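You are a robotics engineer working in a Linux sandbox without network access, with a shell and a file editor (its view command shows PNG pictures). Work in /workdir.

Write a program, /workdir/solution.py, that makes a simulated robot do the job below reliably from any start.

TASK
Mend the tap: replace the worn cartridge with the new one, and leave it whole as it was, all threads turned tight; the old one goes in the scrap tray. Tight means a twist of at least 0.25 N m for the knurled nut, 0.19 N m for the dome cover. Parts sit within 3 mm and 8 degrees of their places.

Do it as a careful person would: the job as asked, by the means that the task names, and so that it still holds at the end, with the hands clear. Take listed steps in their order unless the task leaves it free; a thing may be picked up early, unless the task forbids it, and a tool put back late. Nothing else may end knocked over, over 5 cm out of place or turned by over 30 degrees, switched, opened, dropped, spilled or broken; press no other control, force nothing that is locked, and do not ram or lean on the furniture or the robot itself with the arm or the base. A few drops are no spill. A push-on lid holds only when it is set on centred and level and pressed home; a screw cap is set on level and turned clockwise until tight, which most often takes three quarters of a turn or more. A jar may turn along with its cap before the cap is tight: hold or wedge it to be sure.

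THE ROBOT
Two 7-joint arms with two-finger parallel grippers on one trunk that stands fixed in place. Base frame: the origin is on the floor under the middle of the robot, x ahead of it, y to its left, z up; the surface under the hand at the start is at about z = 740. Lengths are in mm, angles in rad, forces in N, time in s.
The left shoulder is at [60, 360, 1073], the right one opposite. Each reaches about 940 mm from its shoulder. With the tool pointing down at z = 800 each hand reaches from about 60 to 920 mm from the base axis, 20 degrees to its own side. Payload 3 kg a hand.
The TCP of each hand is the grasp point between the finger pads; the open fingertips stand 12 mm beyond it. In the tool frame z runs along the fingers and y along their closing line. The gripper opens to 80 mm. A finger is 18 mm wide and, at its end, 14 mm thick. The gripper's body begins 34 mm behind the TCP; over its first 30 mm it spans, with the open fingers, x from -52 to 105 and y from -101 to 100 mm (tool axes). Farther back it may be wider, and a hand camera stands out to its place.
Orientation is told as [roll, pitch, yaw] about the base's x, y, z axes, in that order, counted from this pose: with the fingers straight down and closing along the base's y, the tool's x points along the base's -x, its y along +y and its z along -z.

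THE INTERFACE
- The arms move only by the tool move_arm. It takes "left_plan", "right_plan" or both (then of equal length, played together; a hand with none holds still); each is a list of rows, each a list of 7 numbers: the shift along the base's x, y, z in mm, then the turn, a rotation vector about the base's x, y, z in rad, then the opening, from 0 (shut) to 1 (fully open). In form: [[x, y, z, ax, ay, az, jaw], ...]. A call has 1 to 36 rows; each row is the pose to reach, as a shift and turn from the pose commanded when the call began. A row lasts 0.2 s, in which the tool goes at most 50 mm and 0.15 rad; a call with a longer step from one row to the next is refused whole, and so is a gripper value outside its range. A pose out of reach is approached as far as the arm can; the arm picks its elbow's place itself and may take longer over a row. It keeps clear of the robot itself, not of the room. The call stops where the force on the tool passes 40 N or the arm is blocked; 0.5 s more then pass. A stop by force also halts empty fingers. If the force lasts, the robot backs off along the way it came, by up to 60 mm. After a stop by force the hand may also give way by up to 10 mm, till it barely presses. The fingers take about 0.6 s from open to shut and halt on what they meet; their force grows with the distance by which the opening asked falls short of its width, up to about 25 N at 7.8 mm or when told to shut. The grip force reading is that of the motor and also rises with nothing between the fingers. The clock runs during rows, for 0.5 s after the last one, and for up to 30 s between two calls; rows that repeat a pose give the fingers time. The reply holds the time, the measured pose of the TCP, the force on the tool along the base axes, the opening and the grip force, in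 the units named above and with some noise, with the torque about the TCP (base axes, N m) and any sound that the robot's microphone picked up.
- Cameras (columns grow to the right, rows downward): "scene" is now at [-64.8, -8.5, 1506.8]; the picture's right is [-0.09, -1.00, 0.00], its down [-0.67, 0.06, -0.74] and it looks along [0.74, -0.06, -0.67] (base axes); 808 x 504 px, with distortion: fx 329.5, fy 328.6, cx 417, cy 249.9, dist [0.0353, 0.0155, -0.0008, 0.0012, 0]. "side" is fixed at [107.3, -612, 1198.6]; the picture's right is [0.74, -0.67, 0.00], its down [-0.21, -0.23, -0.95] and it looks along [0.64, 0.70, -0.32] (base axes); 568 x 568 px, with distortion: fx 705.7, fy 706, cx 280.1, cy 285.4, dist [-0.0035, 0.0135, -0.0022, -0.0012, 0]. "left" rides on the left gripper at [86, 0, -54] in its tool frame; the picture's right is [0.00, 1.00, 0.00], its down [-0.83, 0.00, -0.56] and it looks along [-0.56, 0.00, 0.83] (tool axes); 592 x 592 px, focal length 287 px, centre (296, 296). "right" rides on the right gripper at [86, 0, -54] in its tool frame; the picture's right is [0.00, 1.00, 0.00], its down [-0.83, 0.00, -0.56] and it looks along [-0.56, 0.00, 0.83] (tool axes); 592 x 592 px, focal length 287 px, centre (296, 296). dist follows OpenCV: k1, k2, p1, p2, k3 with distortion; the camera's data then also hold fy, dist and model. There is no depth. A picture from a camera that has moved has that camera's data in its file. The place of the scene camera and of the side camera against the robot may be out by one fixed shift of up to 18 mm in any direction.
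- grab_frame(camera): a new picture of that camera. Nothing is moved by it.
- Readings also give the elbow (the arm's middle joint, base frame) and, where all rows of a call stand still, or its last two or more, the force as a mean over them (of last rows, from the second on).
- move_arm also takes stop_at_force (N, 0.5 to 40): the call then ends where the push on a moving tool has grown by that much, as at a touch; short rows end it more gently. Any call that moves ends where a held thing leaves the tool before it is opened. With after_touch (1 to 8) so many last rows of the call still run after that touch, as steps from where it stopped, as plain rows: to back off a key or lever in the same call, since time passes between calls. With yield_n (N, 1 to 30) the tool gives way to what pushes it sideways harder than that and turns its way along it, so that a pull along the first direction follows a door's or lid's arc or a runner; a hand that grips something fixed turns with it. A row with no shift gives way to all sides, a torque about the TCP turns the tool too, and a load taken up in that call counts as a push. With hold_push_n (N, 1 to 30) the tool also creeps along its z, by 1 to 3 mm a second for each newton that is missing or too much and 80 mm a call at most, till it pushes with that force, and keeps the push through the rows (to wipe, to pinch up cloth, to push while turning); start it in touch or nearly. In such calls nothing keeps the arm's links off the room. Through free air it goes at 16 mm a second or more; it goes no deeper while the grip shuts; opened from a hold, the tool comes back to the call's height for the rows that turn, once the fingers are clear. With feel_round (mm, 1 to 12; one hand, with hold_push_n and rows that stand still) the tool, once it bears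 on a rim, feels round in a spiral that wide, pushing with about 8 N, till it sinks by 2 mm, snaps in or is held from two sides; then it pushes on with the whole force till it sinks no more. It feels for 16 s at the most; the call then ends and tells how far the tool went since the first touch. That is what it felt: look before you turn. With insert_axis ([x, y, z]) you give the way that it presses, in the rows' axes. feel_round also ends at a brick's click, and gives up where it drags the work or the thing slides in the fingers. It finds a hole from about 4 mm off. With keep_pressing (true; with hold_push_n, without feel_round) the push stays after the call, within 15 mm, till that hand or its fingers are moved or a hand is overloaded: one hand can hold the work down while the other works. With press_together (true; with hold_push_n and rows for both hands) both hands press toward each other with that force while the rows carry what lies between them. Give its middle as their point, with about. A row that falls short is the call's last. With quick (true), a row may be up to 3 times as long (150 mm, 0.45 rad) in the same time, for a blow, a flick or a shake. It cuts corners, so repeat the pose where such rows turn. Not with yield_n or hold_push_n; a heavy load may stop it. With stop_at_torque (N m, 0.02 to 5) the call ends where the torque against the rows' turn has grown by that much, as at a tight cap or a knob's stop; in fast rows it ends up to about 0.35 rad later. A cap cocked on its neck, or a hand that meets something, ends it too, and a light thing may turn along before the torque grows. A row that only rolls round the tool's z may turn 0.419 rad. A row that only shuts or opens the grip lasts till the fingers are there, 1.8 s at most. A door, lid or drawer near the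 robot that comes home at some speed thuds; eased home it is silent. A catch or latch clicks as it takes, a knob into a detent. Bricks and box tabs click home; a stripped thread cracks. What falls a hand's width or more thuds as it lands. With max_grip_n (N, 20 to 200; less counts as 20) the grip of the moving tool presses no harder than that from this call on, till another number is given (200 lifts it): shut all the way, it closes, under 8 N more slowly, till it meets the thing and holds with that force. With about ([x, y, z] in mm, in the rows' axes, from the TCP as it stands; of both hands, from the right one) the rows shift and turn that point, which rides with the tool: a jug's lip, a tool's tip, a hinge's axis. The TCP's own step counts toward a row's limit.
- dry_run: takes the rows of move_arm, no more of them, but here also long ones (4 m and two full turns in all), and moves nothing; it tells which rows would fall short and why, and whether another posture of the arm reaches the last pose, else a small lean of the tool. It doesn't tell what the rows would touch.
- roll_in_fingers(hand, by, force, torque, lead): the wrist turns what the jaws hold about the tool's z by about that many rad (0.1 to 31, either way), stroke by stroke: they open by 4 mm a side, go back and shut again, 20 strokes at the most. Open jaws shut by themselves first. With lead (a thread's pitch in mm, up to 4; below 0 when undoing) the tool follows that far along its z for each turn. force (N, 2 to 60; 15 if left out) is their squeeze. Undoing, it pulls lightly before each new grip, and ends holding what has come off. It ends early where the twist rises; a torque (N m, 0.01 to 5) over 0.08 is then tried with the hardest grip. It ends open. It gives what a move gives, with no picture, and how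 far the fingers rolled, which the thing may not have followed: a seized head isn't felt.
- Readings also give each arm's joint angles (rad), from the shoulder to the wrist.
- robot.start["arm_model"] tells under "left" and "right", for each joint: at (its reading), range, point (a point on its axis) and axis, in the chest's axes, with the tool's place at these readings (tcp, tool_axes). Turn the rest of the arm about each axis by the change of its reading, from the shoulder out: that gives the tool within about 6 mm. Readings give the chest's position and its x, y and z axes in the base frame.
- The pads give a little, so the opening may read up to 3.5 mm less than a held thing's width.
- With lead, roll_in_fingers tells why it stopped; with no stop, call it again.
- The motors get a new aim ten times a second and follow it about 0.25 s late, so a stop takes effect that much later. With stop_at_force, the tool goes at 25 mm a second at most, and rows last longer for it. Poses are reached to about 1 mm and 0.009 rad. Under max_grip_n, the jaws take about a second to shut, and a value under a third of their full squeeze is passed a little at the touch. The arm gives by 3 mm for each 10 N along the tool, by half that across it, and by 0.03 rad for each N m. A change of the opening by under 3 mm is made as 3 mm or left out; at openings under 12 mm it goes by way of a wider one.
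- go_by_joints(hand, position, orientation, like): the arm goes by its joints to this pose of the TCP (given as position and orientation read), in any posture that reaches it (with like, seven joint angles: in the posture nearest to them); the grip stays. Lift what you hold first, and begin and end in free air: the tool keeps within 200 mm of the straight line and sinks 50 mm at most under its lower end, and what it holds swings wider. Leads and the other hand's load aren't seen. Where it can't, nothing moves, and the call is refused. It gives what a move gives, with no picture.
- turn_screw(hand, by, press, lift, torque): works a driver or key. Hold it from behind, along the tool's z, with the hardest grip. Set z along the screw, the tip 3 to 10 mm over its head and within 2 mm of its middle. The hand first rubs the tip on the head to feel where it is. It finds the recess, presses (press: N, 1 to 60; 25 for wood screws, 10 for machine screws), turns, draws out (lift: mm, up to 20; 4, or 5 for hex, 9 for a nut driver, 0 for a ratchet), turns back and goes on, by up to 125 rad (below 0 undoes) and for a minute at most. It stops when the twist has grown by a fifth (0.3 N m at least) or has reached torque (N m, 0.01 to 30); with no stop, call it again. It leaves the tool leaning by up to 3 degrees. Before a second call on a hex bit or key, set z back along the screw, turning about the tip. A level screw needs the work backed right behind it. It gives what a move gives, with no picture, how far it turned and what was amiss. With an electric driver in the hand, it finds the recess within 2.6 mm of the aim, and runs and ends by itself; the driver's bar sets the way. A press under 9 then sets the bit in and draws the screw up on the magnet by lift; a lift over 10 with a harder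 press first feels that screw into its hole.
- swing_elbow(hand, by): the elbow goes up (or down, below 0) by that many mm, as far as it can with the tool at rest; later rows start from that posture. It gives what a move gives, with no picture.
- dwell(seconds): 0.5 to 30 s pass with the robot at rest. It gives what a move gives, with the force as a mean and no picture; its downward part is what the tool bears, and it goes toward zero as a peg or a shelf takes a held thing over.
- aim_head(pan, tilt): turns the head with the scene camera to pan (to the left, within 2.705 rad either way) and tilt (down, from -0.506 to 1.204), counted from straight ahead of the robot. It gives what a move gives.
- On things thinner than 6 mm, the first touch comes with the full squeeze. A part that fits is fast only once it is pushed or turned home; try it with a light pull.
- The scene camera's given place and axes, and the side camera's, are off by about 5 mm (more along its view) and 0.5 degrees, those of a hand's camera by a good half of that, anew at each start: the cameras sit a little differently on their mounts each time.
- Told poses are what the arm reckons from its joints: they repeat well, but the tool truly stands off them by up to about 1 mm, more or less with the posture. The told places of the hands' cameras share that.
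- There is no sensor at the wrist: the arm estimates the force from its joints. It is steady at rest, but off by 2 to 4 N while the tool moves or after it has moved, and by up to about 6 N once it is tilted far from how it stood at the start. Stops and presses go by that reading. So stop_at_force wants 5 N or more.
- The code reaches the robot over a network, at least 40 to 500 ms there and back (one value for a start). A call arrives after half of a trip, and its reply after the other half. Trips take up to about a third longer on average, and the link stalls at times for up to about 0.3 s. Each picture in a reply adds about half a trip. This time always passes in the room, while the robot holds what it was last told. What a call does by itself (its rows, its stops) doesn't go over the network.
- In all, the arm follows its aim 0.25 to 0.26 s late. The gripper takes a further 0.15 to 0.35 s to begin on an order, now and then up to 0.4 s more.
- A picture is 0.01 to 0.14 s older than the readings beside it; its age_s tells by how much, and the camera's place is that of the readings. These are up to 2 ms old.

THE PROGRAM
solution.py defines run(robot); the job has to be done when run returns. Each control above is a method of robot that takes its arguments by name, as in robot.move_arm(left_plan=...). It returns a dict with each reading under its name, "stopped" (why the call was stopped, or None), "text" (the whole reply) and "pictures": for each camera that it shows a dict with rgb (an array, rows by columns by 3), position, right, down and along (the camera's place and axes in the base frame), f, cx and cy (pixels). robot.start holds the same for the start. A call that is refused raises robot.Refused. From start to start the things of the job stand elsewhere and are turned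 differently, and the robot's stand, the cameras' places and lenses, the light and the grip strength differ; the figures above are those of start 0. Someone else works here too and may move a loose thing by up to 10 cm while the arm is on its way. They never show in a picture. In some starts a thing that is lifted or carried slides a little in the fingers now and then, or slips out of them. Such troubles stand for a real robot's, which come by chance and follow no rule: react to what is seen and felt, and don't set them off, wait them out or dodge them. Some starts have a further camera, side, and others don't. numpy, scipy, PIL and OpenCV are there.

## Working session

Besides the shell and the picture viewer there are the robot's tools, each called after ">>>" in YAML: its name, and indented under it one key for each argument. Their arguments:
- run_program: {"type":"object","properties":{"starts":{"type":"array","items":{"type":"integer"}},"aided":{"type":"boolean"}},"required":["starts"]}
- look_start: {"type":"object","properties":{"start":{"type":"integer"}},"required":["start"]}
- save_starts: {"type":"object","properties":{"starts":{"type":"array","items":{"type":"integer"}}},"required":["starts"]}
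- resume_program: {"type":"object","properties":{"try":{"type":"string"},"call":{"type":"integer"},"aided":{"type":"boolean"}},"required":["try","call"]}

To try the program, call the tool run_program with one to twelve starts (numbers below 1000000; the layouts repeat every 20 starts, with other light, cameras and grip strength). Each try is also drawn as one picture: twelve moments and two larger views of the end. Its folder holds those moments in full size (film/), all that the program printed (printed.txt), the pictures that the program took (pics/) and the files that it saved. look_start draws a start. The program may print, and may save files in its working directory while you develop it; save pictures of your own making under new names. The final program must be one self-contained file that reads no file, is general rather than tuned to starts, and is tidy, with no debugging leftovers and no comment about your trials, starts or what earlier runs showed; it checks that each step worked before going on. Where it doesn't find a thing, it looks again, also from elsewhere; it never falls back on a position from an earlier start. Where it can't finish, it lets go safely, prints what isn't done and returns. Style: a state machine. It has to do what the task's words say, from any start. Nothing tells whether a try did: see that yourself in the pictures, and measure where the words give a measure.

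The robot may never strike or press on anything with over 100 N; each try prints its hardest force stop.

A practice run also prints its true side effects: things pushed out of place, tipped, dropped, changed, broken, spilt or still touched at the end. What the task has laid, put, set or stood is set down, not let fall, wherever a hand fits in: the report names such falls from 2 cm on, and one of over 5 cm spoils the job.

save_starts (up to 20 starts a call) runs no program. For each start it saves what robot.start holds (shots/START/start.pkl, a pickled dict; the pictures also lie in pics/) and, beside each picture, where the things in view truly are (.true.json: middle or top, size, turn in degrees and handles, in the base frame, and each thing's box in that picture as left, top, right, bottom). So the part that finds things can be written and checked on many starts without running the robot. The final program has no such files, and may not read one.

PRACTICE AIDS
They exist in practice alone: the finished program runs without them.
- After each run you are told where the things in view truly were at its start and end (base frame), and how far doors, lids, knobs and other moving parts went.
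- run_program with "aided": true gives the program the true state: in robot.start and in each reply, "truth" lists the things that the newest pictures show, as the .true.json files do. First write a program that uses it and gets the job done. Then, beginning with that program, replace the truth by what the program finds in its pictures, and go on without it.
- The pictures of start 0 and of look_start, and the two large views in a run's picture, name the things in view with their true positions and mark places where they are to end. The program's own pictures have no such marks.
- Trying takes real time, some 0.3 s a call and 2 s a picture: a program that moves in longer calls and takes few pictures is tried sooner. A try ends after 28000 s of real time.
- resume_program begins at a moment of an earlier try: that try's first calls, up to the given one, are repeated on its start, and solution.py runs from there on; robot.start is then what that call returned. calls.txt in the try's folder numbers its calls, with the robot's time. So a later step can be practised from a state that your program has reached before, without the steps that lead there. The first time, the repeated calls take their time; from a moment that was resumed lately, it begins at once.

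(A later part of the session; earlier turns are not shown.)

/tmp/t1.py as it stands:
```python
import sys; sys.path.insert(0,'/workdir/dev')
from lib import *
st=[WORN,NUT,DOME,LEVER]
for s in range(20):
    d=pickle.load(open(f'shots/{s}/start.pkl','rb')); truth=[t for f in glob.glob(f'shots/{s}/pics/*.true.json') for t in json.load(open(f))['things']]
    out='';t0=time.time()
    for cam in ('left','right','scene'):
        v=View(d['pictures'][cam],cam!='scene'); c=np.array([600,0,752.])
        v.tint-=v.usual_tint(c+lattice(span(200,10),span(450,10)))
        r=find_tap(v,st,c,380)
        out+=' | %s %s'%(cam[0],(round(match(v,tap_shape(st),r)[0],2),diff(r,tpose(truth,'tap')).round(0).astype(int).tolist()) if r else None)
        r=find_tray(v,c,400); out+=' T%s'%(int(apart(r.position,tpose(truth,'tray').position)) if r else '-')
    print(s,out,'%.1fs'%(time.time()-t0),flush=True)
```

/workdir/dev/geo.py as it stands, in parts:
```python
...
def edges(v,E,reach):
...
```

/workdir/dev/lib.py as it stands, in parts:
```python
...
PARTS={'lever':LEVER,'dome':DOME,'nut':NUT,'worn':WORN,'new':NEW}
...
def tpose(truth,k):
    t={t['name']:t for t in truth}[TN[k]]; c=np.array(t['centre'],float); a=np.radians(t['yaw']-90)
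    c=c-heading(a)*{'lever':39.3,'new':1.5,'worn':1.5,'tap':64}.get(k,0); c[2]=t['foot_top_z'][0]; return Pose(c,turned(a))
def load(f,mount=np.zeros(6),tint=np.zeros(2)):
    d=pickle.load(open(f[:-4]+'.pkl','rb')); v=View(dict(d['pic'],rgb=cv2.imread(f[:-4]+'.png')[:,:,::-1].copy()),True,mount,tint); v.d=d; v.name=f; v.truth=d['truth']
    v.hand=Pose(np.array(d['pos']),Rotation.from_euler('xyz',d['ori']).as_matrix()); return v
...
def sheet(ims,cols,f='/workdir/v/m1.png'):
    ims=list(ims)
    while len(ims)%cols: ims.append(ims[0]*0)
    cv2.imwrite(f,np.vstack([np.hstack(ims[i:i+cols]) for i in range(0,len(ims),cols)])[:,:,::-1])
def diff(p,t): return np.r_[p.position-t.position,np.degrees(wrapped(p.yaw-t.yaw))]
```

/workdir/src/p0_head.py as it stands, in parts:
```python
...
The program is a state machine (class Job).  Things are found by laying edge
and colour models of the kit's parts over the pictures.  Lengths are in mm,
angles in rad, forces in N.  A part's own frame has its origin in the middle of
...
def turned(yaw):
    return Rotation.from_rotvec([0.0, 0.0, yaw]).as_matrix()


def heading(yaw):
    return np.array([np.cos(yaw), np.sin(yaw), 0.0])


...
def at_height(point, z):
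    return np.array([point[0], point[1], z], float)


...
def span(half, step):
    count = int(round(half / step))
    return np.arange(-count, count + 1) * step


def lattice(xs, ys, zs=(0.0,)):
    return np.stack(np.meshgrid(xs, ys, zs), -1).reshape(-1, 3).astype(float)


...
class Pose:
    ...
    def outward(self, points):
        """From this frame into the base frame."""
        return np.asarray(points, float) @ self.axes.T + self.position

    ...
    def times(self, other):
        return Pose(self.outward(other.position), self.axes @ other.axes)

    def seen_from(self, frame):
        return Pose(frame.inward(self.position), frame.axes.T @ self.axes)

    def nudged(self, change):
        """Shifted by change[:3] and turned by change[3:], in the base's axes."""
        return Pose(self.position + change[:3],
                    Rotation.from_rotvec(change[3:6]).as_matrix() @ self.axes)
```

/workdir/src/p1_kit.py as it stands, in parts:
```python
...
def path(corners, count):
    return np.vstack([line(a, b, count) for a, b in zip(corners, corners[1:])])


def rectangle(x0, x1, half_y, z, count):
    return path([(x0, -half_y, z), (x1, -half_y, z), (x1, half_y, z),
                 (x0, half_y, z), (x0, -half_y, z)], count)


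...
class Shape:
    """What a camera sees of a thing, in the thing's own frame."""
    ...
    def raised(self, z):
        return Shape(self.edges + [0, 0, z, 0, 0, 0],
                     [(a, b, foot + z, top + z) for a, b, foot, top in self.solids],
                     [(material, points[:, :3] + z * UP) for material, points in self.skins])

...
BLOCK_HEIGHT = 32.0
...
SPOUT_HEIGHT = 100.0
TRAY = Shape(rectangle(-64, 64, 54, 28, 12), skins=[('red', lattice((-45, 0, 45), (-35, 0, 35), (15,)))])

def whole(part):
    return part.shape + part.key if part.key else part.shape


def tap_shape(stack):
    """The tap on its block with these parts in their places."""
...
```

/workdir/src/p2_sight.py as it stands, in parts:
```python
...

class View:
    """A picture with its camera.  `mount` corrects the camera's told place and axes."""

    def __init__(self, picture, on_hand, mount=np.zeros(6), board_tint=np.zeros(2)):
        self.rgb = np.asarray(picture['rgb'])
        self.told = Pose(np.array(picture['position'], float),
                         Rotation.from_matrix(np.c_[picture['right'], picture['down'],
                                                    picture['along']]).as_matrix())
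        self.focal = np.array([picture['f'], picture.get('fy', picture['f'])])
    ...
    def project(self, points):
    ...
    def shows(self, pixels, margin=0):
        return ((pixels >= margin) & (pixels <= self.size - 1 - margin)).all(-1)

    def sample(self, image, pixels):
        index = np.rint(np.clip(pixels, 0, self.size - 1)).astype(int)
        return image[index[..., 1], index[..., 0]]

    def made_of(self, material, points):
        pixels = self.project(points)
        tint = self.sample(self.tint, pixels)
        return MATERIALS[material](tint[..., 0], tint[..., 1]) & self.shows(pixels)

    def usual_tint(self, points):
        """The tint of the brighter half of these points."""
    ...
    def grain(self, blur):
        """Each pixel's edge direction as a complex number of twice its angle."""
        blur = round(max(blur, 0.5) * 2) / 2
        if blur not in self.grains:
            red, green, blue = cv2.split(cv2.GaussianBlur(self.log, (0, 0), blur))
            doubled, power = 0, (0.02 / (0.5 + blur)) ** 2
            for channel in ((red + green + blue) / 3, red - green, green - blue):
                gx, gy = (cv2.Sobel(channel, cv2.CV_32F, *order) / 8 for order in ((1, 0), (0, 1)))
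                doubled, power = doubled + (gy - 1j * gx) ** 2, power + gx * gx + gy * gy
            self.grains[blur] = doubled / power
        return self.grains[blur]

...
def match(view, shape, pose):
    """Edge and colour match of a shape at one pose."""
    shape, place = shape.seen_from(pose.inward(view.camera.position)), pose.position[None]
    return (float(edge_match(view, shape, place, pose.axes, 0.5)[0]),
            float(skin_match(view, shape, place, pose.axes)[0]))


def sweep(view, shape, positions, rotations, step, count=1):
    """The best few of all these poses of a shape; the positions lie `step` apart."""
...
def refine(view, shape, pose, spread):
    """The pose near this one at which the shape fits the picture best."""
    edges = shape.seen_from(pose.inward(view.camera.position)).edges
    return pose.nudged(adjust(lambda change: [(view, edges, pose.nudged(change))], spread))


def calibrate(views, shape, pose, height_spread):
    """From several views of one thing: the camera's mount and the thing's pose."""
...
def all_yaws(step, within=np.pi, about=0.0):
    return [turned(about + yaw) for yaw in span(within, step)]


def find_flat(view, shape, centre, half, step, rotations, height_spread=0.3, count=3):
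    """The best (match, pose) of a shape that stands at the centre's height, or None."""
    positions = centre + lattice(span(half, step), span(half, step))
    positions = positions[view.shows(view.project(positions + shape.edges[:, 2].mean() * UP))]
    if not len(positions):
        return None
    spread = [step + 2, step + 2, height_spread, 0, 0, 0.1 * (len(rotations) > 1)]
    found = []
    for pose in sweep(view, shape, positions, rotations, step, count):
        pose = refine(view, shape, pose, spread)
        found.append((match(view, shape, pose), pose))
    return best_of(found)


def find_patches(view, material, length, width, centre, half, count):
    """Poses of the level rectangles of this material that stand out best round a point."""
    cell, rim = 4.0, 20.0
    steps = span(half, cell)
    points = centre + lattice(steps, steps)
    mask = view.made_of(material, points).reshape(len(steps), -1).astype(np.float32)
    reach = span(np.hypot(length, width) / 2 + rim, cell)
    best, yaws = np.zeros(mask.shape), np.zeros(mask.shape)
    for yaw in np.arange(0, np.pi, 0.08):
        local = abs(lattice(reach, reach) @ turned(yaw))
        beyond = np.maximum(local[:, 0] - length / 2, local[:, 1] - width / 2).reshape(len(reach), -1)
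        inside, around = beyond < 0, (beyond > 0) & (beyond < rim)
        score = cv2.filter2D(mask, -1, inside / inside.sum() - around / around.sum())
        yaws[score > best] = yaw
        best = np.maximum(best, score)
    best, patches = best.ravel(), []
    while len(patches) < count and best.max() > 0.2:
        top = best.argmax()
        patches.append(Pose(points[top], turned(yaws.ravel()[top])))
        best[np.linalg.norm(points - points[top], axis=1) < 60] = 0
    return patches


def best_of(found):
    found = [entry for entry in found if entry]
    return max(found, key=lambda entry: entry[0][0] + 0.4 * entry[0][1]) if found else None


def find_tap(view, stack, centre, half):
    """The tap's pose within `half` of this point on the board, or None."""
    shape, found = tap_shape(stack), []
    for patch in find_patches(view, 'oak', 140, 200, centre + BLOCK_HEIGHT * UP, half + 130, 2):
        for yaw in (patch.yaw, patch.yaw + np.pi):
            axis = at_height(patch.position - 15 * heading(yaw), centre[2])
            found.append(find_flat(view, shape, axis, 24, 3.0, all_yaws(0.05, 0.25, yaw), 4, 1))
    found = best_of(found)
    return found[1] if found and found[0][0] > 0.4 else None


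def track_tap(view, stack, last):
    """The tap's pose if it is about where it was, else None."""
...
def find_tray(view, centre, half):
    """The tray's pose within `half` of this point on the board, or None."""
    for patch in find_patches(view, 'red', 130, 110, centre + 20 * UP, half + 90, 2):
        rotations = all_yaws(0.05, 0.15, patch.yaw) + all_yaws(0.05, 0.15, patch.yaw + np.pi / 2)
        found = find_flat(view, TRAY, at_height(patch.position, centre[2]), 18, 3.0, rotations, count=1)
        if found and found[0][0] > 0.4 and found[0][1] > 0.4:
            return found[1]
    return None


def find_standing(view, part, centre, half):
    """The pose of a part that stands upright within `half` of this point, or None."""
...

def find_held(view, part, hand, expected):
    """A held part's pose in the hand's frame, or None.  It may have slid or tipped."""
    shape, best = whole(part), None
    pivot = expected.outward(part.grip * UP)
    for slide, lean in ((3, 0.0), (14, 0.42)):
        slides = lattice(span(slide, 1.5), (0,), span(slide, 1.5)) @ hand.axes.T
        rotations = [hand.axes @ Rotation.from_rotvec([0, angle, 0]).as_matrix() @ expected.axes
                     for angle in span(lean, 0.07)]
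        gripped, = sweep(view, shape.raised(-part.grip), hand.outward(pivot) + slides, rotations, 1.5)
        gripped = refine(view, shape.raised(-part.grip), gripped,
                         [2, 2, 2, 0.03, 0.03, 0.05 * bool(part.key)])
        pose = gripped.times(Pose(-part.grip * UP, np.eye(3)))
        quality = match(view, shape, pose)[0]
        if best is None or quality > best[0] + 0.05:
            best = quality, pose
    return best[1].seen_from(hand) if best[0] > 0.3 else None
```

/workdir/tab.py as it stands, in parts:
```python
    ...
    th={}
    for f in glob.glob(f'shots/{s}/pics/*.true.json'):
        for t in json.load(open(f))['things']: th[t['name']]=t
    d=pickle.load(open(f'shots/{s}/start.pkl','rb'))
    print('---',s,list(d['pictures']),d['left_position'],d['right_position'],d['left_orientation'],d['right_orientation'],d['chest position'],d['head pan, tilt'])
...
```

```bash
cd /workdir && cat > /tmp/t2.py <<'E'
import sys; sys.path.insert(0,'/workdir/dev')
from lib import *
ims=[]
for s in (0,3,4,8,9,18):
    d=pickle.load(open(f'shots/{s}/start.pkl','rb')); truth=[t for f in glob.glob(f'shots/{s}/pics/*.true.json') for t in json.load(open(f))['things']]
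    v=View(d['pictures']['left'],True); c=np.array([600,0,752.]); v.tint-=v.usual_tint(c+lattice(span(200,10),span(450,10)))
    P=c+32*UP+lattice(span(300,2)[::-1],span(400,2)[::-1]+100); im=v.sample(v.rgb,v.project(P)).reshape(401,301,3); m=v.made_of('oak',P).reshape(401,301)
    ims.append(np.hstack([im,np.repeat(m[...,None]*255,3,2).astype(np.uint8)]))
    print(s,[diff(p,tpose(truth,'tap')).round() for p in find_patches(v,'oak',140,200,c+32*UP,510,3)])
sheet(ims,3)
E
python /tmp/t2.py
```

```text
0 [array([ -26.,   89.,   32., -180.]), array([186., 413.,  32., -97.]), array([126., 417.,  32., -75.])]
3 [array([-24.,  93.,  32., -70.]), array([144., -67.,  32., -10.]), array([ 344., -435.,   32., -120.])]
4 [array([ 390., -387.,   32., -120.]), array([138., 405.,  32., -75.]), array([ 358., -335.,   32.,  -29.])]
8 [array([ -14.,   27.,   32., -180.]), array([ 362., -329.,   32.,   -1.]), array([ 430., -373.,   32.,  -15.])]
9 [array([ -26.,    9.,   32., -180.]), array([ -10.,   69.,   32., -107.]), array([ 386., -451.,   32., -120.])]
18 [array([ 410., -383.,   32.,   -6.]), array([-38.,  65.,  32., -70.]), array([ -22.,    5.,   32., -180.])]
```

View /workdir/v/m1.png

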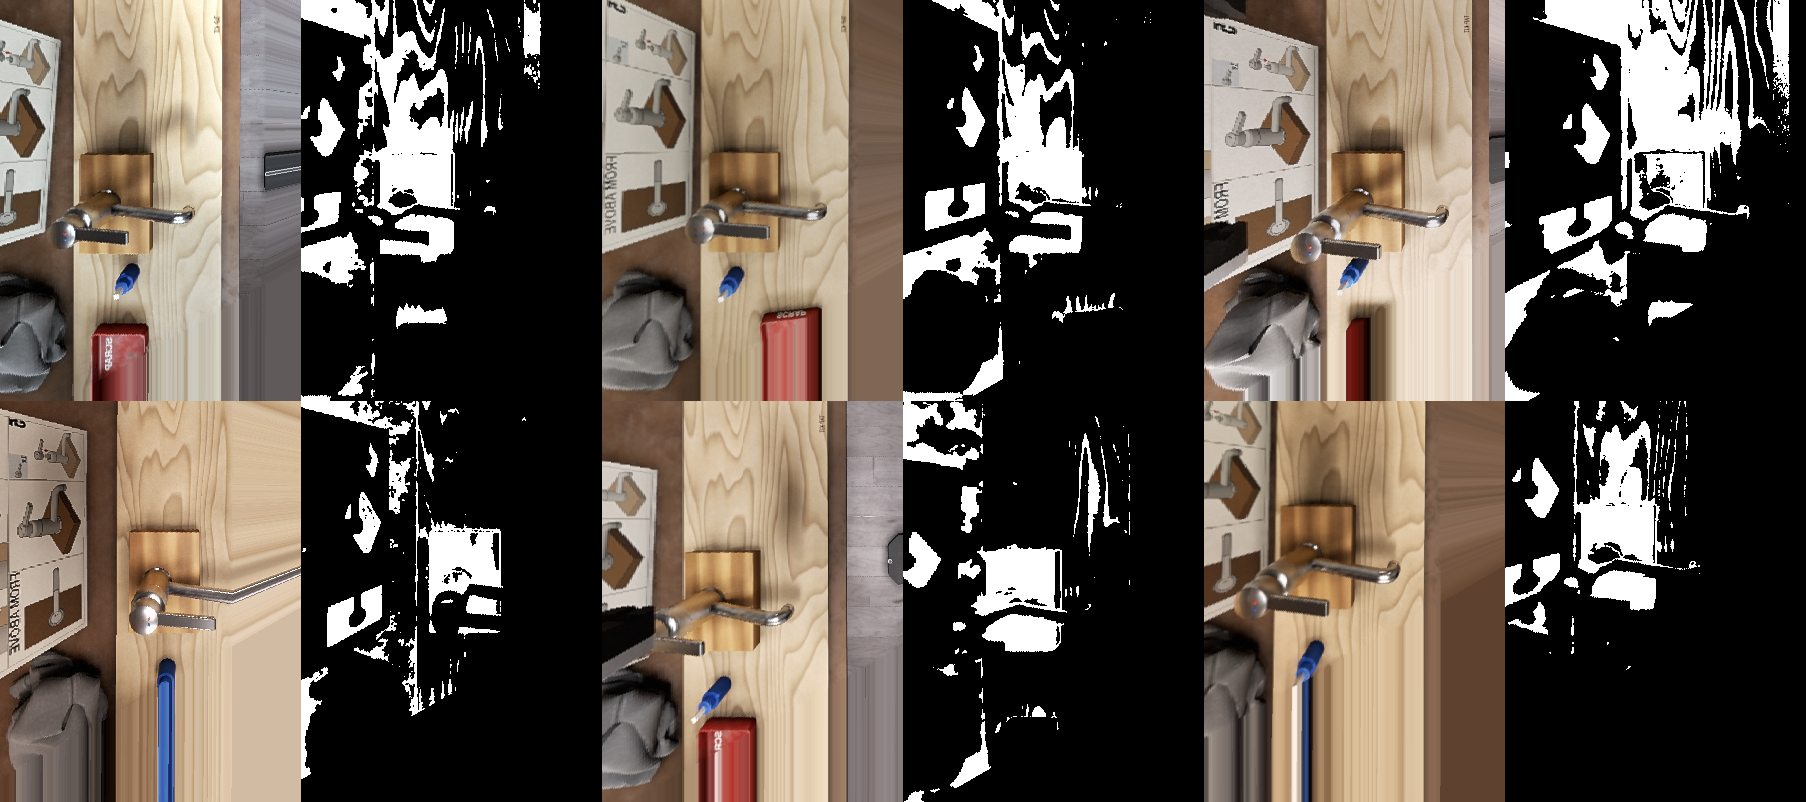

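```bash
cd /workdir && python - <<'E'
s=open('src/p2_sight.py').read()
a=s.index('def find_patches('); b=s.index('def best_of(')
s=s[:a]+'''def find_rectangles(view, material, length, width, centre, half, count):
    """Poses of the level rectangles of this size and material that stand out best round a point."""
    cell = 3.0
    steps, reach = span(half, cell), span(np.hypot(length, width) / 2 + 2 * cell, cell)
    points = centre + lattice(steps, steps)
    pixels = view.project(points).reshape(len(steps), -1, 2)
    plan = cv2.remap(view.log, np.clip(pixels, -10, 2000).astype(np.float32), None, cv2.INTER_LINEAR)
    grain = grain_of(plan, 1.0) * view.shows(pixels, 3)
    colour = view.made_of(material, points).reshape(grain.shape).astype(np.float32)
    best, yaws = np.zeros(grain.shape), np.zeros(grain.shape)
    for yaw in np.arange(0, np.pi, 0.05):
        local = abs(lattice(reach, reach) @ turned(yaw)).reshape(len(reach), -1, 3)
        past_end, past_side = local[..., 0] - length / 2, local[..., 1] - width / 2
        sides, ends = (abs(past_side) < cell) & (past_end < 0), (abs(past_end) < cell) & (past_side < 0)
        inside = (past_end < 0) & (past_side < 0)
        along = (grain * np.exp(-2j * yaw)).real.astype(np.float32)
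        score = (cv2.filter2D(along, -1, (sides / sides.sum() - ends / ends.sum()) / 2)
                 + 0.3 * cv2.filter2D(colour, -1, inside / inside.sum()))
        yaws[score > best] = yaw
        best = np.maximum(best, score)
    best, found = best.ravel(), []
    while len(found) < count and best.max() > 0.35:
        top = best.argmax()
        found.append(Pose(points[top], turned(yaws.ravel()[top])))
        best[np.linalg.norm(points - points[top], axis=1) < 30] = 0
    return found


'''+s[b:]
s=s.replace("""    for patch in find_patches(view, 'oak', 140, 200, centre + BLOCK_HEIGHT * UP, half + 130, 2):
        for yaw in (patch.yaw, patch.yaw + np.pi):
            axis = at_height(patch.position - 15 * heading(yaw), centre[2])
            found.append(find_flat(view, shape, axis, 24, 3.0, all_yaws(0.05, 0.25, yaw), 4, 1))""","""    for block in find_rectangles(view, 'oak', 140, 200, centre + BLOCK_HEIGHT * UP, half + 130, 3):
        for yaw in (block.yaw, block.yaw + np.pi):
            axis = at_height(block.position - 15 * heading(yaw), centre[2])
            found.append(find_flat(view, shape, axis, 9, 3.0, all_yaws(0.04, 0.08, yaw), 4, 1))""")
s=s.replace("""    for patch in find_patches(view, 'red', 130, 110, centre + 20 * UP, half + 90, 2):
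        rotations = all_yaws(0.05, 0.15, patch.yaw) + all_yaws(0.05, 0.15, patch.yaw + np.pi / 2)
        found = find_flat(view, TRAY, at_height(patch.position, centre[2]), 18, 3.0, rotations, count=1)
        if found and found[0][0] > 0.4 and found[0][1] > 0.4:
            return found[1]
    return None
""","""    found = best_of(
        find_flat(view, TRAY, at_height(rim.position, centre[2]), 9, 3.0, all_yaws(0.05, 0.1, rim.yaw), count=1)
        for rim in find_rectangles(view, 'red', 128, 108, centre + TRAY_HEIGHT * UP, half + 90, 3))
    return found[1] if found and min(found[0]) > 0.35 else None
""")
s=s.replace("""            red, green, blue = cv2.split(cv2.GaussianBlur(self.log, (0, 0), blur))
            doubled, power = 0, (0.02 / (0.5 + blur)) ** 2
            for channel in ((red + green + blue) / 3, red - green, green - blue):
                gx, gy = (cv2.Sobel(channel, cv2.CV_32F, *order) / 8 for order in ((1, 0), (0, 1)))
                doubled, power = doubled + (gy - 1j * gx) ** 2, power + gx * gx + gy * gy
            self.grains[blur] = doubled / power
""","""            self.grains[blur] = grain_of(self.log, blur)
""").replace('''        """Each pixel's edge direction as a complex number of twice its angle."""\n''','')
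s=s.replace('''class View:''','''def grain_of(image, blur):
    """Each pixel's edge direction as a complex number of twice its angle; small where no edge is."""
    red, green, blue = cv2.split(cv2.GaussianBlur(image, (0, 0), blur))
    doubled, power = 0, (0.02 / (0.5 + blur)) ** 2
    for channel in ((red + green + blue) / 3, red - green, green - blue):
        gx, gy = (cv2.Sobel(channel, cv2.CV_32F, *order) / 8 for order in ((1, 0), (0, 1)))
        doubled, power = doubled + (gy - 1j * gx) ** 2, power + gx * gx + gy * gy
    return doubled / power


class View:''')
open('src/p2_sight.py','w').write(s)
s=open('src/p1_kit.py').read()
s=s.replace("TRAY = Shape(rectangle(-64, 64, 54, 28, 12), skins=[('red', lattice((-45, 0, 45), (-35, 0, 35), (15,)))])","TRAY_HEIGHT = 28.0\nTRAY = Shape(rectangle(-64, 64, 54, TRAY_HEIGHT, 12),\n             skins=[('red', lattice((-45, 0, 45), (-35, 0, 35), (15,)))])")
open('src/p1_kit.py','w').write(s)
E
time timeout 550 python /tmp/t1.py
```

```text
0  | l (0.59, [-2, -3, -2, 0]) T- | r None T6 | s None T4 5.7s
1  | l (0.6, [-4, -5, -1, 0]) T- | r None T5 | s None T4 5.6s
2  | l (0.53, [-1, -5, 3, 0]) T19 | r None T3 | s (0.44, [5, -7, 5, -1]) T12 5.5s
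3  | l (0.56, [-6, 1, -1, 0]) T- | r None T6 | s None T24 5.5s
4  | l None T- | r None T5 | s (0.43, [-10, 9, 9, 0]) T2 5.5s
5  | l None T- | r (0.6, [-2, 0, 2, 0]) T3 | s None T18 5.5s
6  | l (0.56, [2, -3, -1, 0]) T1 | r (0.52, [3, 2, -3, 0]) T2 | s (0.41, [22, 9, 1, 0]) T22 5.4s
7  | l (0.71, [2, -3, 3, -1]) T- | r (0.55, [-2, 1, 6, 0]) T0 | s None T3 5.3s
8  | l (0.7, [-3, -6, 2, 0]) T- | r None T3 | s (0.43, [12, 5, 10, 0]) T24 5.4s
9  | l None T- | r None T2 | s None T24 5.4s
10  | l (0.51, [3, -5, -2, 0]) T24 | r (0.51, [-1, 1, 3, 0]) T1 | s None T15 5.4s
11  | l (0.68, [1, 0, -5, 0]) T- | r (0.55, [1, 0, 1, 0]) T2 | s None T7 5.5s
12  | l (0.6, [0, -4, 2, 0]) T5 | r None T5 | s (0.4, [12, 0, 6, 1]) T17 5.5s
13  | l (0.63, [1, 0, -4, 0]) T- | r None T3 | s (0.44, [1, -6, -3, 0]) T5 5.4s
14  | l (0.48, [2, 1, -5, 0]) T10 | r None T4 | s (0.43, [20, 9, 10, 1]) T29 5.4s
15  | l (0.62, [0, 1, -1, 0]) T- | r (0.6, [-1, 3, 0, 0]) T3 | s (0.41, [6, 8, 8, 0]) T13 5.6s
16  | l (0.63, [-3, 1, 3, 0]) T- | r None T- | s (0.45, [5, 8, -4, 0]) T12 6.0s
17  | l (0.53, [4, 1, -5, 0]) T6 | r None T5 | s None T12 5.9s
18  | l (0.58, [-1, -3, 6, 1]) T- | r (0.5, [1, -2, 0, 0]) T3 | s (0.41, [-7, 0, 4, 0]) T5 5.8s
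19  | l (0.6, [0, -3, -3, -1]) T5 | r (0.54, [-3, -3, -4, 0]) T7 | s (0.5, [-5, 4, 5, 0]) T5 5.8s
real	1m51.502s
user	1m58.254s
sys	0m0.204s
```

```bash
cd /workdir && python - <<'E'
s=open('src/p2_sight.py').read()
s=s.replace('''    """The tap's pose within `half` of this point on the board, or None."""
    shape, found = tap_shape(stack), []''','''    """The best (match, pose) of the tap within `half` of this point on the board, or None."""
    shape, found = tap_shape(stack), []''')
s=s.replace('''    found = best_of(found)
    return found[1] if found and found[0][0] > 0.4 else None


def track_tap''','''    return best_of(found)


def track_tap''')
open('src/p2_sight.py','w').write(s)
E
cat > /tmp/t3.py <<'E'
import sys; sys.path.insert(0,'/workdir/dev')
from lib import *
import collections
ST={'dome_on':[WORN,NUT,DOME],'nut_on':[WORN,NUT],'worn_on':[WORN],'new_taplook':[],'new_on':[NEW],'nut_taplook':[NEW],'nut_done':[NEW,NUT],'dome_taplook':[NEW,NUT],'dome_done':[NEW,NUT,DOME],'lever_taplook':[NEW,NUT,DOME],'end':[NEW,NUT,DOME,LEVER]}
R=collections.defaultdict(list); rng=np.random.default_rng(0)
for s in (2,4,5,6):
    fs=sorted(glob.glob(f'runs/014_start{s}/[0-9]*.png')); v=load(fs[0]); c=np.array([600,100,752.]); tint=v.usual_tint(c+lattice(span(200,10),span(450,10)))
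    st=[WORN,NUT,DOME,LEVER]; vs=[load(f,tint=tint) for f in fs[:4]]; q,p=find_tap(vs[0],st,c,200); T=tpose(vs[0].truth,'tap')
    m,p1=calibrate(vs,tap_shape(st),p,10); m,p2=calibrate(vs,tap_shape(st),Pose(at_height(p1.position,752),p1.axes),0.3); print(s,np.array(q),diff(p,T),diff(p1,T),diff(p2,T),m[:3],m[3:]*1000,[round(match(v,tap_shape(st),p2)[0],2) for v in vs])
    for f in fs[4:]:
        n=f.split('/')[-1][3:-4]; v=load(f,m,tint); t0=time.time()
        if n in ST:
            T=tpose(v.truth,'tap'); r=track_tap(v,ST[n],T.nudged(np.r_[rng.normal(0,2,2),0,0,0,.02])); R[n].append((match(v,tap_shape(ST[n]),r)[0],*diff(r,T),time.time()-t0) if r else None)
        k,_,w=n.partition('_')
        if w in('far','near','around','parked') and k in PARTS:
            T=tpose(v.truth,k); r=find_standing(v,PARTS[k],T.position+[*rng.normal(0,3,2),0],150 if w in('far','parked') else 12); R[n].append((match(v,whole(PARTS[k]),r)[0],*diff(r,T),time.time()-t0) if r else None)
        if w in('lifted','carried','over','off','low') and k in PARTS:
            P=PARTS[k]; T=tpose(v.truth,k); r=find_held(v,P,v.hand,Pose(-P.grip*UP,v.hand.axes.T@T.axes@turned(.03)))
            if r: r=v.hand.times(r)
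            R[n].append((match(v,whole(P),r)[0],*diff(r,T),np.degrees(r.tilt)) if r else None)
for n,l in R.items(): print('%-13s'%n,' | '.join('%.2f %4.1f %4.1f %4.1f %4.0f %3.1f'%e if e else '          None             ' for e in l[:4]))
E
time timeout 550 python /tmp/t3.py
```

```text
2 [0.72 0.92] [-0.92 -3.27  2.75 -0.37] [ 0.11 -0.75  2.84 -0.26] [ 0.11 -0.74  0.03 -0.24] [ 1.15 -0.7   3.2 ] [0.69 4.82 4.25] [0.73, 0.66, 0.72, 0.68]
4 [0.69 0.83] [ 1.59  0.32 -1.54 -0.09] [-0.44  0.35 -1.63 -0.05] [-0.43  0.35 -0.02 -0.06] [ 0.03 -1.56 -2.68] [-2.5  -0.85  2.07] [0.69, 0.68, 0.71, 0.64]
5 [0.4  0.78] [17.35 -1.44 -2.61 -0.06] [13.69  0.38 -5.3   0.54] [13.8   0.36 -0.05  0.56] [ 0.06  4.91 -3.19] [ 5.22  5.5  -0.09] [0.37, 0.25, 0.25, 0.38]
6 [0.35 0.83] [15.03 -2.56 -0.6  -0.63] [16.51 -0.93 -1.16 -0.23] [16.48 -0.91 -0.01 -0.2 ] [ 0.22  1.56 -0.24] [6.98 4.2  0.11] [0.33, 0.21, 0.28, 0.39]
lever_off     0.54  1.2 -0.5  0.1    1 0.9 | 0.61 -2.8  1.1 -0.0    1 3.3 | 0.57  4.0  0.1  0.3    1 1.8 | 0.58  2.9 -1.2  0.9    1 1.0
lever_carried 0.68  4.5 -0.3 -1.0    1 2.3 | 0.53 -0.7  0.4  0.7    2 0.2 | 0.66  0.9  0.6  1.7    2 0.2 | 0.58  3.0 -1.6  1.8    2 0.4
lever_low     0.66  0.4 -1.1  0.4    1 0.4 | 0.64 -0.4  0.8  0.7    1 0.3 | 0.75  4.5  0.2  0.9    1 2.7 | 0.80  3.9 -1.4  1.1    0 1.1
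lever_parked  0.93 -0.0 -0.7  0.1    0 0.1 | 0.91  0.1  0.3  0.3   -0 0.1 | 0.93  0.7  0.8  0.6    0 0.1 | 0.95  2.6 -1.0 -0.1   -0 0.1
dome_on       0.78  0.5 -0.6  0.2   -0 0.1 | 0.77 -0.2  0.4  0.1   -0 0.1 | 0.77  0.6 -0.5  1.0    1 0.1 | 0.80  2.8 -1.0  0.2    0 0.1
dome_off      0.79  0.5 -0.3 -0.3    2 0.1 | 0.79  0.3 -0.4  1.3    2 0.9 | 0.79  0.1  1.4  1.4    2 0.1 | 0.77  1.1  0.2  0.0    2 0.3
dome_carried  0.81  0.4 -1.3  0.5    2 0.4 | 0.81 -1.1 -0.3  0.5    2 0.4 | 0.84  0.7  0.4  2.0    2 0.6 | 0.80  2.7 -1.4  0.8    2 1.4
dome_low      0.84 -0.0 -0.9  0.5    2 0.4 | 0.88 -1.5 -0.1  0.4    2 0.1 | 0.87 -0.1  0.2  2.0    2 0.0 | 0.85  2.6 -1.3  0.6    2 1.3
dome_parked   0.89  0.1 -0.4  0.1  179 0.1 | 0.93 -0.9  1.0  0.1   -1 0.1 | 0.90  1.1  0.8  0.2  179 0.1 | 0.93  1.6 -1.3 -0.1  178 0.1
nut_on        0.72  0.4 -0.6  0.2   -0 0.1 | 0.77 -0.3  0.3  0.1   -0 0.1 | 0.74  0.7  0.1  0.6    0 0.1 | 0.75  2.4 -1.0 -0.1    0 0.1
nut_off       0.90  0.6 -0.2  0.6    2 0.3 | 0.82  0.0 -1.2  0.9    2 1.2 | 0.81  0.8 -0.6  1.9    2 0.7 | 0.86  1.1  0.1  1.0    2 1.9
nut_carried   0.84  0.0 -1.1  0.8    2 1.0 | 0.74 -1.3  0.3  0.5    2 0.5 | 0.81  0.0 -0.1  1.7    2 0.6 | 0.85  2.4 -1.2  0.7    2 1.7
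nut_low       0.91 -0.4 -1.0  0.6    2 0.7 | 0.91 -1.8  0.0  0.5    2 0.7 | 0.88  0.3  0.2  2.0    2 0.8 | 0.92  1.7 -1.0  1.4    2 1.8
nut_parked    0.92  0.0 -0.7  0.1 -105 0.1 | 0.91 -0.1  0.9  0.0 -180 0.1 | 0.91  1.2  0.1  0.2  161 0.1 | 0.88  2.4 -0.1  0.0 -180 0.1
worn_on       0.79  0.8 -1.0  0.1   -0 0.1 | 0.71 -1.1  0.1  0.2   -0 0.1 | 0.77  0.0  0.1  1.1    1 0.1 | 0.79  2.4 -0.5 -0.2    0 0.1
worn_off      0.56  1.2 -1.3 -0.5   -0 0.8 | 0.58  0.2 -0.1 -0.4    0 0.9 | 0.56  1.3 -0.2  0.6    0 1.4 | 0.59  3.0 -1.6 -1.1    0 0.9
worn_carried  0.62  1.0 -0.9 -0.7    0 0.7 | 0.54  0.3 -0.4 -0.6    0 0.7 | 0.61  1.5 -0.1  0.5    0 1.1 | 0.66 -1.0 -1.7  7.3    0 2.8
worn_low      0.62  0.1 -1.3  0.1   -0 0.5 | 0.53  0.1 -0.9 -0.2   -0 0.4 | 0.59  2.1 -0.4  0.8   -0 0.9 | 0.68 -0.9 -2.4  6.4    0 3.2
worn_parked   0.63 -0.8 -1.0  0.1 -176 0.3 | 0.72 -0.2 -0.2 -0.1  179 0.3 | 0.57  1.6 -0.8  0.1   -0 0.4 | 0.64  1.2  0.2  0.1   -2 0.2
new_far       0.81 -0.4 -0.7 -0.1   -1 0.1 | 0.76 -1.1  1.7 -0.1   -0 0.1 | 0.85  0.1 -0.0  0.0    1 0.1 | 0.85  0.1 -1.2 -0.0    0 0.1
new_near      0.90 -0.2 -0.9 -0.3   90 0.1 | 0.76 -0.7  1.1 -0.3   -1 0.1 | 0.76  0.2 -0.4  0.3   -0 0.1 | 0.84  0.9 -1.1 -0.1  177 0.1
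new_around    0.70  0.8 -0.4  0.0   88 0.1 | 0.75  0.1  0.1 -0.4    1 0.1 | 0.64  1.7 -1.2  0.1  -91 0.1 | 0.67  1.8 -1.4 -0.2 -174 0.1
new_lifted    0.48  4.5  2.3 -5.0    6 11.8 | 0.60  0.2 -0.5 -1.0    1 0.4 | 0.37  2.1 -1.0  1.2   -2 1.4 | 0.66  2.5 -2.2 -1.2    0 1.1
new_taplook   0.71  0.6 -0.7  0.1   -1 0.1 | 0.71  0.0  0.5  0.6    0 0.1 | 0.72  0.6  1.1  0.3    1 0.1 | 0.76  1.7 -1.3 -0.0    0 0.1
new_over      0.45 -1.2 -9.7 -9.1    2 8.3 | 0.60 -0.7  0.5  0.9   -3 0.7 | 0.53  0.3  1.0  1.1    4 2.2 | 0.68  3.0 -1.3 -1.2    0 0.8
new_on        0.80  0.9 -0.7  0.1   -0 0.1 | 0.77  0.1  0.3 -0.1    0 0.1 | 0.78  0.5 -0.1  0.7    1 0.1 | 0.77  1.7 -2.3 -0.2   -0 0.1
nut_far       0.95  0.2 -0.2 -0.0 -105 0.1 | 0.95 -0.4  1.0 -0.1 -180 0.1 | 0.96  0.2  0.4  0.1  161 0.1 | 0.97  2.3 -0.3 -0.1 -180 0.1
nut_near      0.93  0.3 -0.5  0.1 -105 0.0 | 0.90 -0.2  0.4  0.0 -180 0.0 | 0.95  0.8 -0.1  0.1  161 0.0 | 0.92  2.5 -1.1 -0.1 -180 0.0
nut_around    0.93 -0.0 -0.7  0.5 -105 0.0 | 0.93 -1.1  0.1  0.3 -180 0.0 | 0.91  1.9 -0.0  0.8  161 0.0 | 0.93  2.8 -0.9 -0.4 -180 0.0
nut_lifted    0.84 -0.6 -0.9  0.2    2 0.2 | 0.82 -1.3  0.6  0.4    2 0.1 | 0.84  0.1  0.7  2.6    2 0.3 | 0.85  1.7 -1.3 -0.4    2 0.5
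nut_taplook   0.80  0.8 -1.1  0.2   -0 0.1 | 0.77  0.0  0.7  0.1    0 0.1 | 0.77  0.6 -0.1  1.0    2 0.1 | 0.76  2.1 -2.3 -0.4   -0 0.1
nut_over      0.83 -0.4 -0.3  1.1    2 0.4 | 0.78 -0.9  0.3  0.9    2 0.2 | 0.74  0.4  0.4  2.5    2 0.9 | 0.81  1.6 -1.3 -0.5    2 0.6
nut_done      0.79 -0.0 -0.9  0.4   -0 0.1 | 0.77 -0.4  1.6 -0.0    0 0.1 | 0.74  0.2  0.4  0.3    1 0.1 | 0.77  2.4 -2.1  0.1   -1 0.1
dome_far      0.79  0.0 -0.1 -0.1  179 0.1 | 0.87 -0.6  1.5 -0.1   -1 0.1 | 0.83  0.2  0.9 -0.0  179 0.1 | 0.82  1.8 -0.7 -0.1  178 0.1
dome_near     0.92  0.2 -0.5  0.1  179 0.0 | 0.91 -0.6  1.2  0.2   -1 0.0 | 0.93  0.9  0.8  0.3  179 0.0 | 0.92  2.2 -0.9  0.0  178 0.0
dome_around   0.92  0.1 -0.7  0.3  179 0.0 |           None              | 0.85  1.2  0.9  1.2  179 0.0 | 0.84  2.7 -1.2 -0.1  178 0.0
dome_lifted   0.84  0.5 -1.2 -0.0    2 0.2 | 0.39 -6.7  0.4 -12.4    2 25.1 | 0.78  0.3  0.6  1.5    2 0.5 | 0.81  3.1 -1.1 -0.1    2 0.3
dome_taplook  0.79  0.0 -1.0  0.2   -0 0.1 | 0.75 -0.7  1.5 -0.3    1 0.1 | 0.74  0.7  0.0  0.7    1 0.1 | 0.77  2.2 -2.6  0.1   -0 0.1
dome_over     0.82  0.1 -0.7  0.0    2 0.3 | 0.42  2.4 -0.3 -15.6    2 21.3 | 0.82 -0.1  0.1  2.1    2 0.2 | 0.78  2.3 -1.3  0.2    2 0.2
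dome_done     0.81  0.6 -0.5  0.3    0 0.1 | 0.78 -0.8  0.4  0.1   -0 0.1 | 0.72  1.1 -0.2  0.8    0 0.1 | 0.80  2.0 -1.1  0.3   -0 0.1
lever_far     0.81  0.2 -0.5 -0.1    0 0.1 | 0.82  0.2  1.1  0.1   -0 0.1 | 0.83  0.6  0.9  0.2    0 0.1 | 0.85  2.4 -0.7 -0.1   -0 0.1
lever_near    0.83  0.4 -0.8  0.1    0 0.1 | 0.81 -0.2  0.3  0.1   -0 0.1 | 0.82  0.5  0.5  0.7    0 0.1 | 0.83  3.1 -1.3 -0.0   -0 0.1
lever_around  0.79  0.5 -0.8 -0.2    0 0.1 |           None              | 0.81  1.9  0.8  0.9    1 0.1 | 0.80  3.3 -1.2 -0.2   -0 0.1
lever_lifted  0.59 -0.4 -1.0  0.3    1 0.4 | 0.52 -0.7  0.7  0.5    1 0.2 | 0.67  3.6  0.7  0.5    1 2.2 | 0.62  2.7 -1.1 -0.1    1 0.4
lever_taplook           None              |           None              |           None              |           None             
lever_over    0.48 -0.2 -1.1  1.1    2 0.5 | 0.62 -3.3  0.8  0.1    2 4.3 | 0.66  4.7  0.5  0.8    1 1.9 | 0.63  0.5 -1.7 -0.2    1 4.3
end           0.60  0.7 -0.2  0.1    0 0.1 | 0.73  0.5 -0.7  0.3    0 0.1 | 0.57 -0.6  0.4 -0.3   -0 0.1 | 0.64 -0.9  0.4  0.4   -1 0.1
worn_far      0.51 -0.1  1.2  0.1    2 0.3
worn_near     0.54  0.7 -0.3  0.1   -1 0.1
worn_around   0.37  3.6  0.2  0.1 -176 0.1
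worn_lifted   0.73 -0.3 -1.5  6.5    0 3.4
real	0m25.277s
user	0m24.885s
sys	0m0.789s
```

```bash
cd /workdir && python - <<'E'
s=open('src/p2_sight.py').read()
s=s.replace("found.append(find_flat(view, shape, axis, 9, 3.0, all_yaws(0.04, 0.08, yaw), 4, 1))","found.append(find_flat(view, shape, axis, 21, 3.0, all_yaws(0.04, 0.08, yaw), 4, 2))")
a=s.index('def find_held(')
s=s[:a]+'''def recheck(view, shape, pose):
    """The pose of a thing if it still stands within a few millimetres of this one, else None."""
    found = find_flat(view, Shape(shape.edges, shape.solids), pose.position, 5, 1.0, [pose.axes], count=1)
    return found[1] if found and found[0][0] > 0.4 else None


def find_held(view, part, hand, expected):
    """A held part's pose in the hand's frame, or None.  It may have slid or tipped."""
    shape = whole(part)
    near_axis = np.hypot(*shape.edges[:, :2].T) < 40
    shape = Shape(shape.edges[near_axis], shape.solids).raised(-part.grip)
    pivot, best = hand.times(expected).outward(part.grip * UP), None
    for slide, lean in ((3, 0.0), (12, 0.42)):
        slides = lattice(span(slide, 1.0), span(1, 1.0), span(slide, 1.0)) @ hand.axes.T
        rotations = [hand.axes @ Rotation.from_rotvec([0, angle, 0]).as_matrix() @ expected.axes
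                     for angle in span(lean, 0.07)]
        pose, = sweep(view, shape, pivot + slides, rotations, 1.0)
        pose = refine(view, shape, pose, [2, 2, 2, 0.02, 0.02, 0.05 * bool(part.key)])
        quality = match(view, shape, pose)[0]
        if best is None or quality > best[0] + 0.08:
            best = quality, pose
        if quality > 0.7:
            break
    foot = best[1].times(Pose(-part.grip * UP, np.eye(3)))
    return foot.seen_from(hand) if best[0] > 0.3 else None

'''
open('src/p2_sight.py','w').write(s)
s=open('/tmp/t3.py').read()
s=s.replace("r=find_standing(v,PARTS[k],T.position+[*rng.normal(0,3,2),0],150 if w in('far','parked') else 12);","r=find_standing(v,PARTS[k],T.position+[*rng.normal(0,3,2),0],150) if w in('far','parked') else recheck(v,whole(PARTS[k]),T.nudged(np.r_[rng.normal(0,1.5,2),0,0,0,0]));")
s=s.replace("for n,l in R.items(): print","for n,l in R.items():\n  if n.split('_')[1:] not in (['low'],['parked'],['done'],['far']): print").replace("turned(.03)","turned(.03 if P.key else 0)")
open('/tmp/t3.py','w').write(s)
E
time timeout 550 python /tmp/t3.py
```

```text
2 [0.72 0.92] [-0.92 -3.27  2.75 -0.37] [ 0.11 -0.75  2.84 -0.26] [ 0.11 -0.74  0.03 -0.24] [ 1.15 -0.7   3.2 ] [0.69 4.82 4.25] [0.73, 0.66, 0.72, 0.68]
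4 [0.69 0.83] [ 1.59  0.32 -1.54 -0.09] [-0.44  0.35 -1.63 -0.05] [-0.43  0.35 -0.02 -0.06] [ 0.03 -1.56 -2.68] [-2.5  -0.85  2.07] [0.69, 0.68, 0.71, 0.64]
5 [0.68 1.  ] [-1.23 -1.4  -3.83  0.17] [-0.1   0.15 -4.08  0.51] [-0.1   0.15 -0.04  0.52] [ 0.16  2.9  -2.38] [-0.66  6.06 -0.92] [0.68, 0.65, 0.72, 0.65]
6 [0.73 0.94] [ 1.99 -2.23 -1.16 -0.46] [ 1.09 -0.75 -1.12 -0.24] [ 1.09 -0.75 -0.01 -0.23] [ 0.85 -0.06 -1.05] [1.14 1.92 1.08] [0.73, 0.71, 0.73, 0.66]
lever_off     0.56  1.1 -0.4  0.1    1 0.8 | 0.56 -3.7  0.8  0.4    1 4.0 | 0.61 -0.1 -0.1  0.3    0 0.1 | 0.58  1.2 -0.9  1.2    1 0.9
lever_carried 0.72  0.6 -0.4  0.6    0 0.1 | 0.72 -0.8  0.4  0.7   -0 0.3 | 0.72 -0.4  0.6  0.6    0 0.1 | 0.82  1.6 -1.2  2.1   -0 0.7
dome_on       0.78  0.5 -0.6  0.2   -0 0.1 | 0.77 -0.2  0.4  0.1   -0 0.1 | 0.77  0.1 -0.3  0.2    1 0.1 | 0.80  1.7 -0.6  0.2    0 0.1
dome_off      0.79  0.4 -0.3 -0.3    0 0.1 | 0.83  0.2 -0.4  1.3   -0 0.8 | 0.82  0.1  0.5  0.1    0 0.2 | 0.82  1.5 -1.2  0.3   -0 0.4
dome_carried  0.83  0.4 -1.3  0.5   -0 0.4 | 0.80 -1.1 -0.3  0.5   -0 0.4 | 0.82 -0.0  0.7  0.7   -0 0.9 | 0.81  1.3 -1.1  1.1   -0 1.5
nut_on        0.72  0.4 -0.6  0.2   -0 0.1 | 0.77 -0.3  0.3  0.1   -0 0.1 | 0.75  0.4  0.1  0.1    1 0.1 | 0.75  1.4 -0.6  0.0    0 0.1
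nut_off       0.89  0.7 -0.1  0.6    0 0.3 | 0.81  0.0 -1.1  0.8    0 1.1 | 0.79  0.5  0.3  0.7    0 0.6 | 0.83  1.5 -1.3  1.3   -0 1.6
nut_carried   0.83  0.2 -1.1  0.7   -0 1.0 | 0.69 -1.2  0.2  0.4   -0 0.3 | 0.77 -0.6  0.1  0.3    0 0.2 | 0.80  1.0 -0.8  0.9   -0 1.4
worn_on       0.79  0.8 -1.0  0.1   -0 0.1 | 0.71 -1.1  0.1  0.2   -0 0.1 | 0.76 -0.4  0.2  0.1    1 0.1 | 0.79  1.4 -0.1 -0.3    0 0.1
worn_off      0.57  1.2 -1.3 -0.5   -0 0.8 | 0.58  0.2 -0.1 -0.4    0 0.9 | 0.55  0.8 -0.0 -0.7    0 1.1 | 0.59  1.8 -1.3 -0.8    0 0.6
worn_carried  0.62  1.0 -0.9 -0.7    0 0.7 | 0.54  0.3 -0.4 -0.6    0 0.7 | 0.62  0.9  0.0 -0.7    0 0.7 | 0.66 -1.5 -1.4  6.0    0 2.6
new_near      0.85 -0.3 -0.9 -0.2    0 0.0 | 0.77 -0.6  1.1 -0.2    0 0.0 | 0.81 -0.2  0.2 -0.1    0 0.0 | 0.86 -0.0 -0.7 -0.2    0 0.0
new_around    0.68  0.9 -0.5 -0.0    0 0.0 | 0.78  0.0  0.0 -0.4    0 0.0 | 0.70  0.9 -0.4 -0.3    0 0.0 | 0.70  0.6 -0.9 -0.2    0 0.0
new_lifted    0.55  0.6 -0.1 -0.8    2 0.7 | 0.61  0.1 -0.5 -1.0    1 0.3 | 0.57  1.8 -0.3  0.2   -1 0.5 | 0.66  1.3 -1.7 -0.9   -0 0.8
new_taplook   0.71  0.6 -0.7  0.1   -1 0.1 | 0.71  0.0  0.5  0.6    0 0.1 | 0.73  0.4  1.0  0.0    1 0.1 | 0.76  0.8 -1.1 -0.1    0 0.1
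new_over      0.55  0.2 -1.8 -0.2    2 0.9 | 0.56 -0.6  0.5  0.9    0 0.7 | 0.57 -0.2  0.6 -0.1   -2 1.7 | 0.69  1.8 -1.1 -1.0   -0 0.6
new_on        0.80  0.9 -0.7  0.1   -0 0.1 | 0.77  0.1  0.3 -0.1    0 0.1 | 0.79  0.1  0.0 -0.3    1 0.1 | 0.78  0.7 -2.0 -0.1   -1 0.1
nut_near      0.93  0.3 -0.5  0.1    0 0.0 | 0.89 -0.2  0.4  0.0    0 0.0 | 0.93  0.3  0.1 -0.0    0 0.0 | 0.92  1.6 -0.8 -0.0    0 0.0
nut_around    0.93 -0.1 -0.7  0.5    0 0.0 | 0.93 -1.1  0.1  0.3    0 0.0 | 0.90 -0.1  0.2  0.3    0 0.0 | 0.95  1.2 -0.5 -0.1    0 0.0
nut_lifted    0.87 -0.7 -0.9  0.3   -0 0.2 | 0.85 -1.3  0.6  0.4   -0 0.1 | 0.80 -0.8  0.9  1.4   -0 0.3 | 0.81  0.3 -1.0 -0.1   -0 0.3
nut_taplook   0.80  0.8 -1.1  0.2   -0 0.1 | 0.77  0.0  0.7  0.1    0 0.1 | 0.77  0.0  0.0 -0.2    1 0.1 | 0.77  1.0 -1.9 -0.2   -1 0.1
nut_over      0.83 -0.4 -0.4  1.2    0 0.4 | 0.79 -0.8  0.3  0.9   -0 0.2 | 0.79 -0.5  0.5  1.4   -0 0.9 | 0.77  0.3 -0.9 -0.3   -0 0.4
dome_near     0.92  0.2 -0.5  0.1    0 0.0 | 0.92 -0.6  1.2  0.2    0 0.0 | 0.92  0.3  0.8 -0.0    0 0.0 | 0.91  1.2 -0.6  0.0    0 0.0
dome_around   0.91  0.1 -0.7  0.3    0 0.0 | 0.79 -1.1  1.0  0.4    0 0.0 | 0.83 -0.2  1.1  0.2    0 0.0 | 0.84  1.1 -0.8  0.2    0 0.0
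dome_lifted   0.86  0.5 -1.3 -0.0    0 0.1 | 0.77 -0.5  0.9  0.6    0 0.1 | 0.75 -0.5  0.7  0.2   -0 0.3 | 0.79  1.7 -0.8  0.1   -0 0.3
dome_taplook  0.79  0.0 -1.0  0.2   -0 0.1 | 0.75 -0.7  1.5 -0.3    1 0.1 | 0.75  0.3  0.0  0.2    1 0.1 | 0.79  1.1 -2.2  0.3   -1 0.1
dome_over     0.82  0.1 -0.7  0.0   -0 0.2 | 0.80 -1.1  0.1  0.7    0 0.1 | 0.77 -0.9  0.3  0.8    0 0.3 | 0.80  1.0 -0.9  0.5   -0 0.3
lever_near    0.83  0.5 -0.8  0.0    0 0.0 | 0.81 -0.2  0.3  0.1    0 0.0 | 0.82 -0.1  0.4  0.1    0 0.0 | 0.83  2.1 -0.9  0.0    0 0.0
lever_around  0.77  0.4 -0.9 -0.2    0 0.0 | 0.73 -0.0  0.2  0.0    0 0.0 | 0.67  0.5  1.0 -0.1    0 0.0 | 0.80  1.8 -0.7  0.0    0 0.0
lever_lifted  0.71 -0.4 -1.0  0.3   -0 0.3 | 0.63 -0.7  0.7  0.5   -0 0.2 | 0.62 -0.5  0.7  0.1    1 0.3 | 0.79  1.3 -0.8  0.1   -1 0.1
lever_taplook           None              |           None              |           None              |           None             
lever_over    0.70 -0.1 -1.1  1.1   -0 0.5 | 0.64 -0.6  0.4  0.0   -0 0.2 | 0.66  0.2  0.6  0.9    1 0.5 | 0.58  1.2 -1.5  0.3    0 0.1
end           0.60  0.7 -0.2  0.1    0 0.1 | 0.73  0.5 -0.7  0.3    0 0.2 | 0.57 -0.6  0.4 -0.3   -0 0.1 | 0.64 -0.9  0.4  0.4   -1 0.1
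worn_near     0.58 -0.1 -0.0  0.0    0 0.0
worn_around   0.45  3.3 -0.3  0.4    0 0.0
worn_lifted   0.72 -0.8 -1.2  5.3    0 3.1
real	0m31.077s
user	0m30.775s
sys	0m0.924s
```

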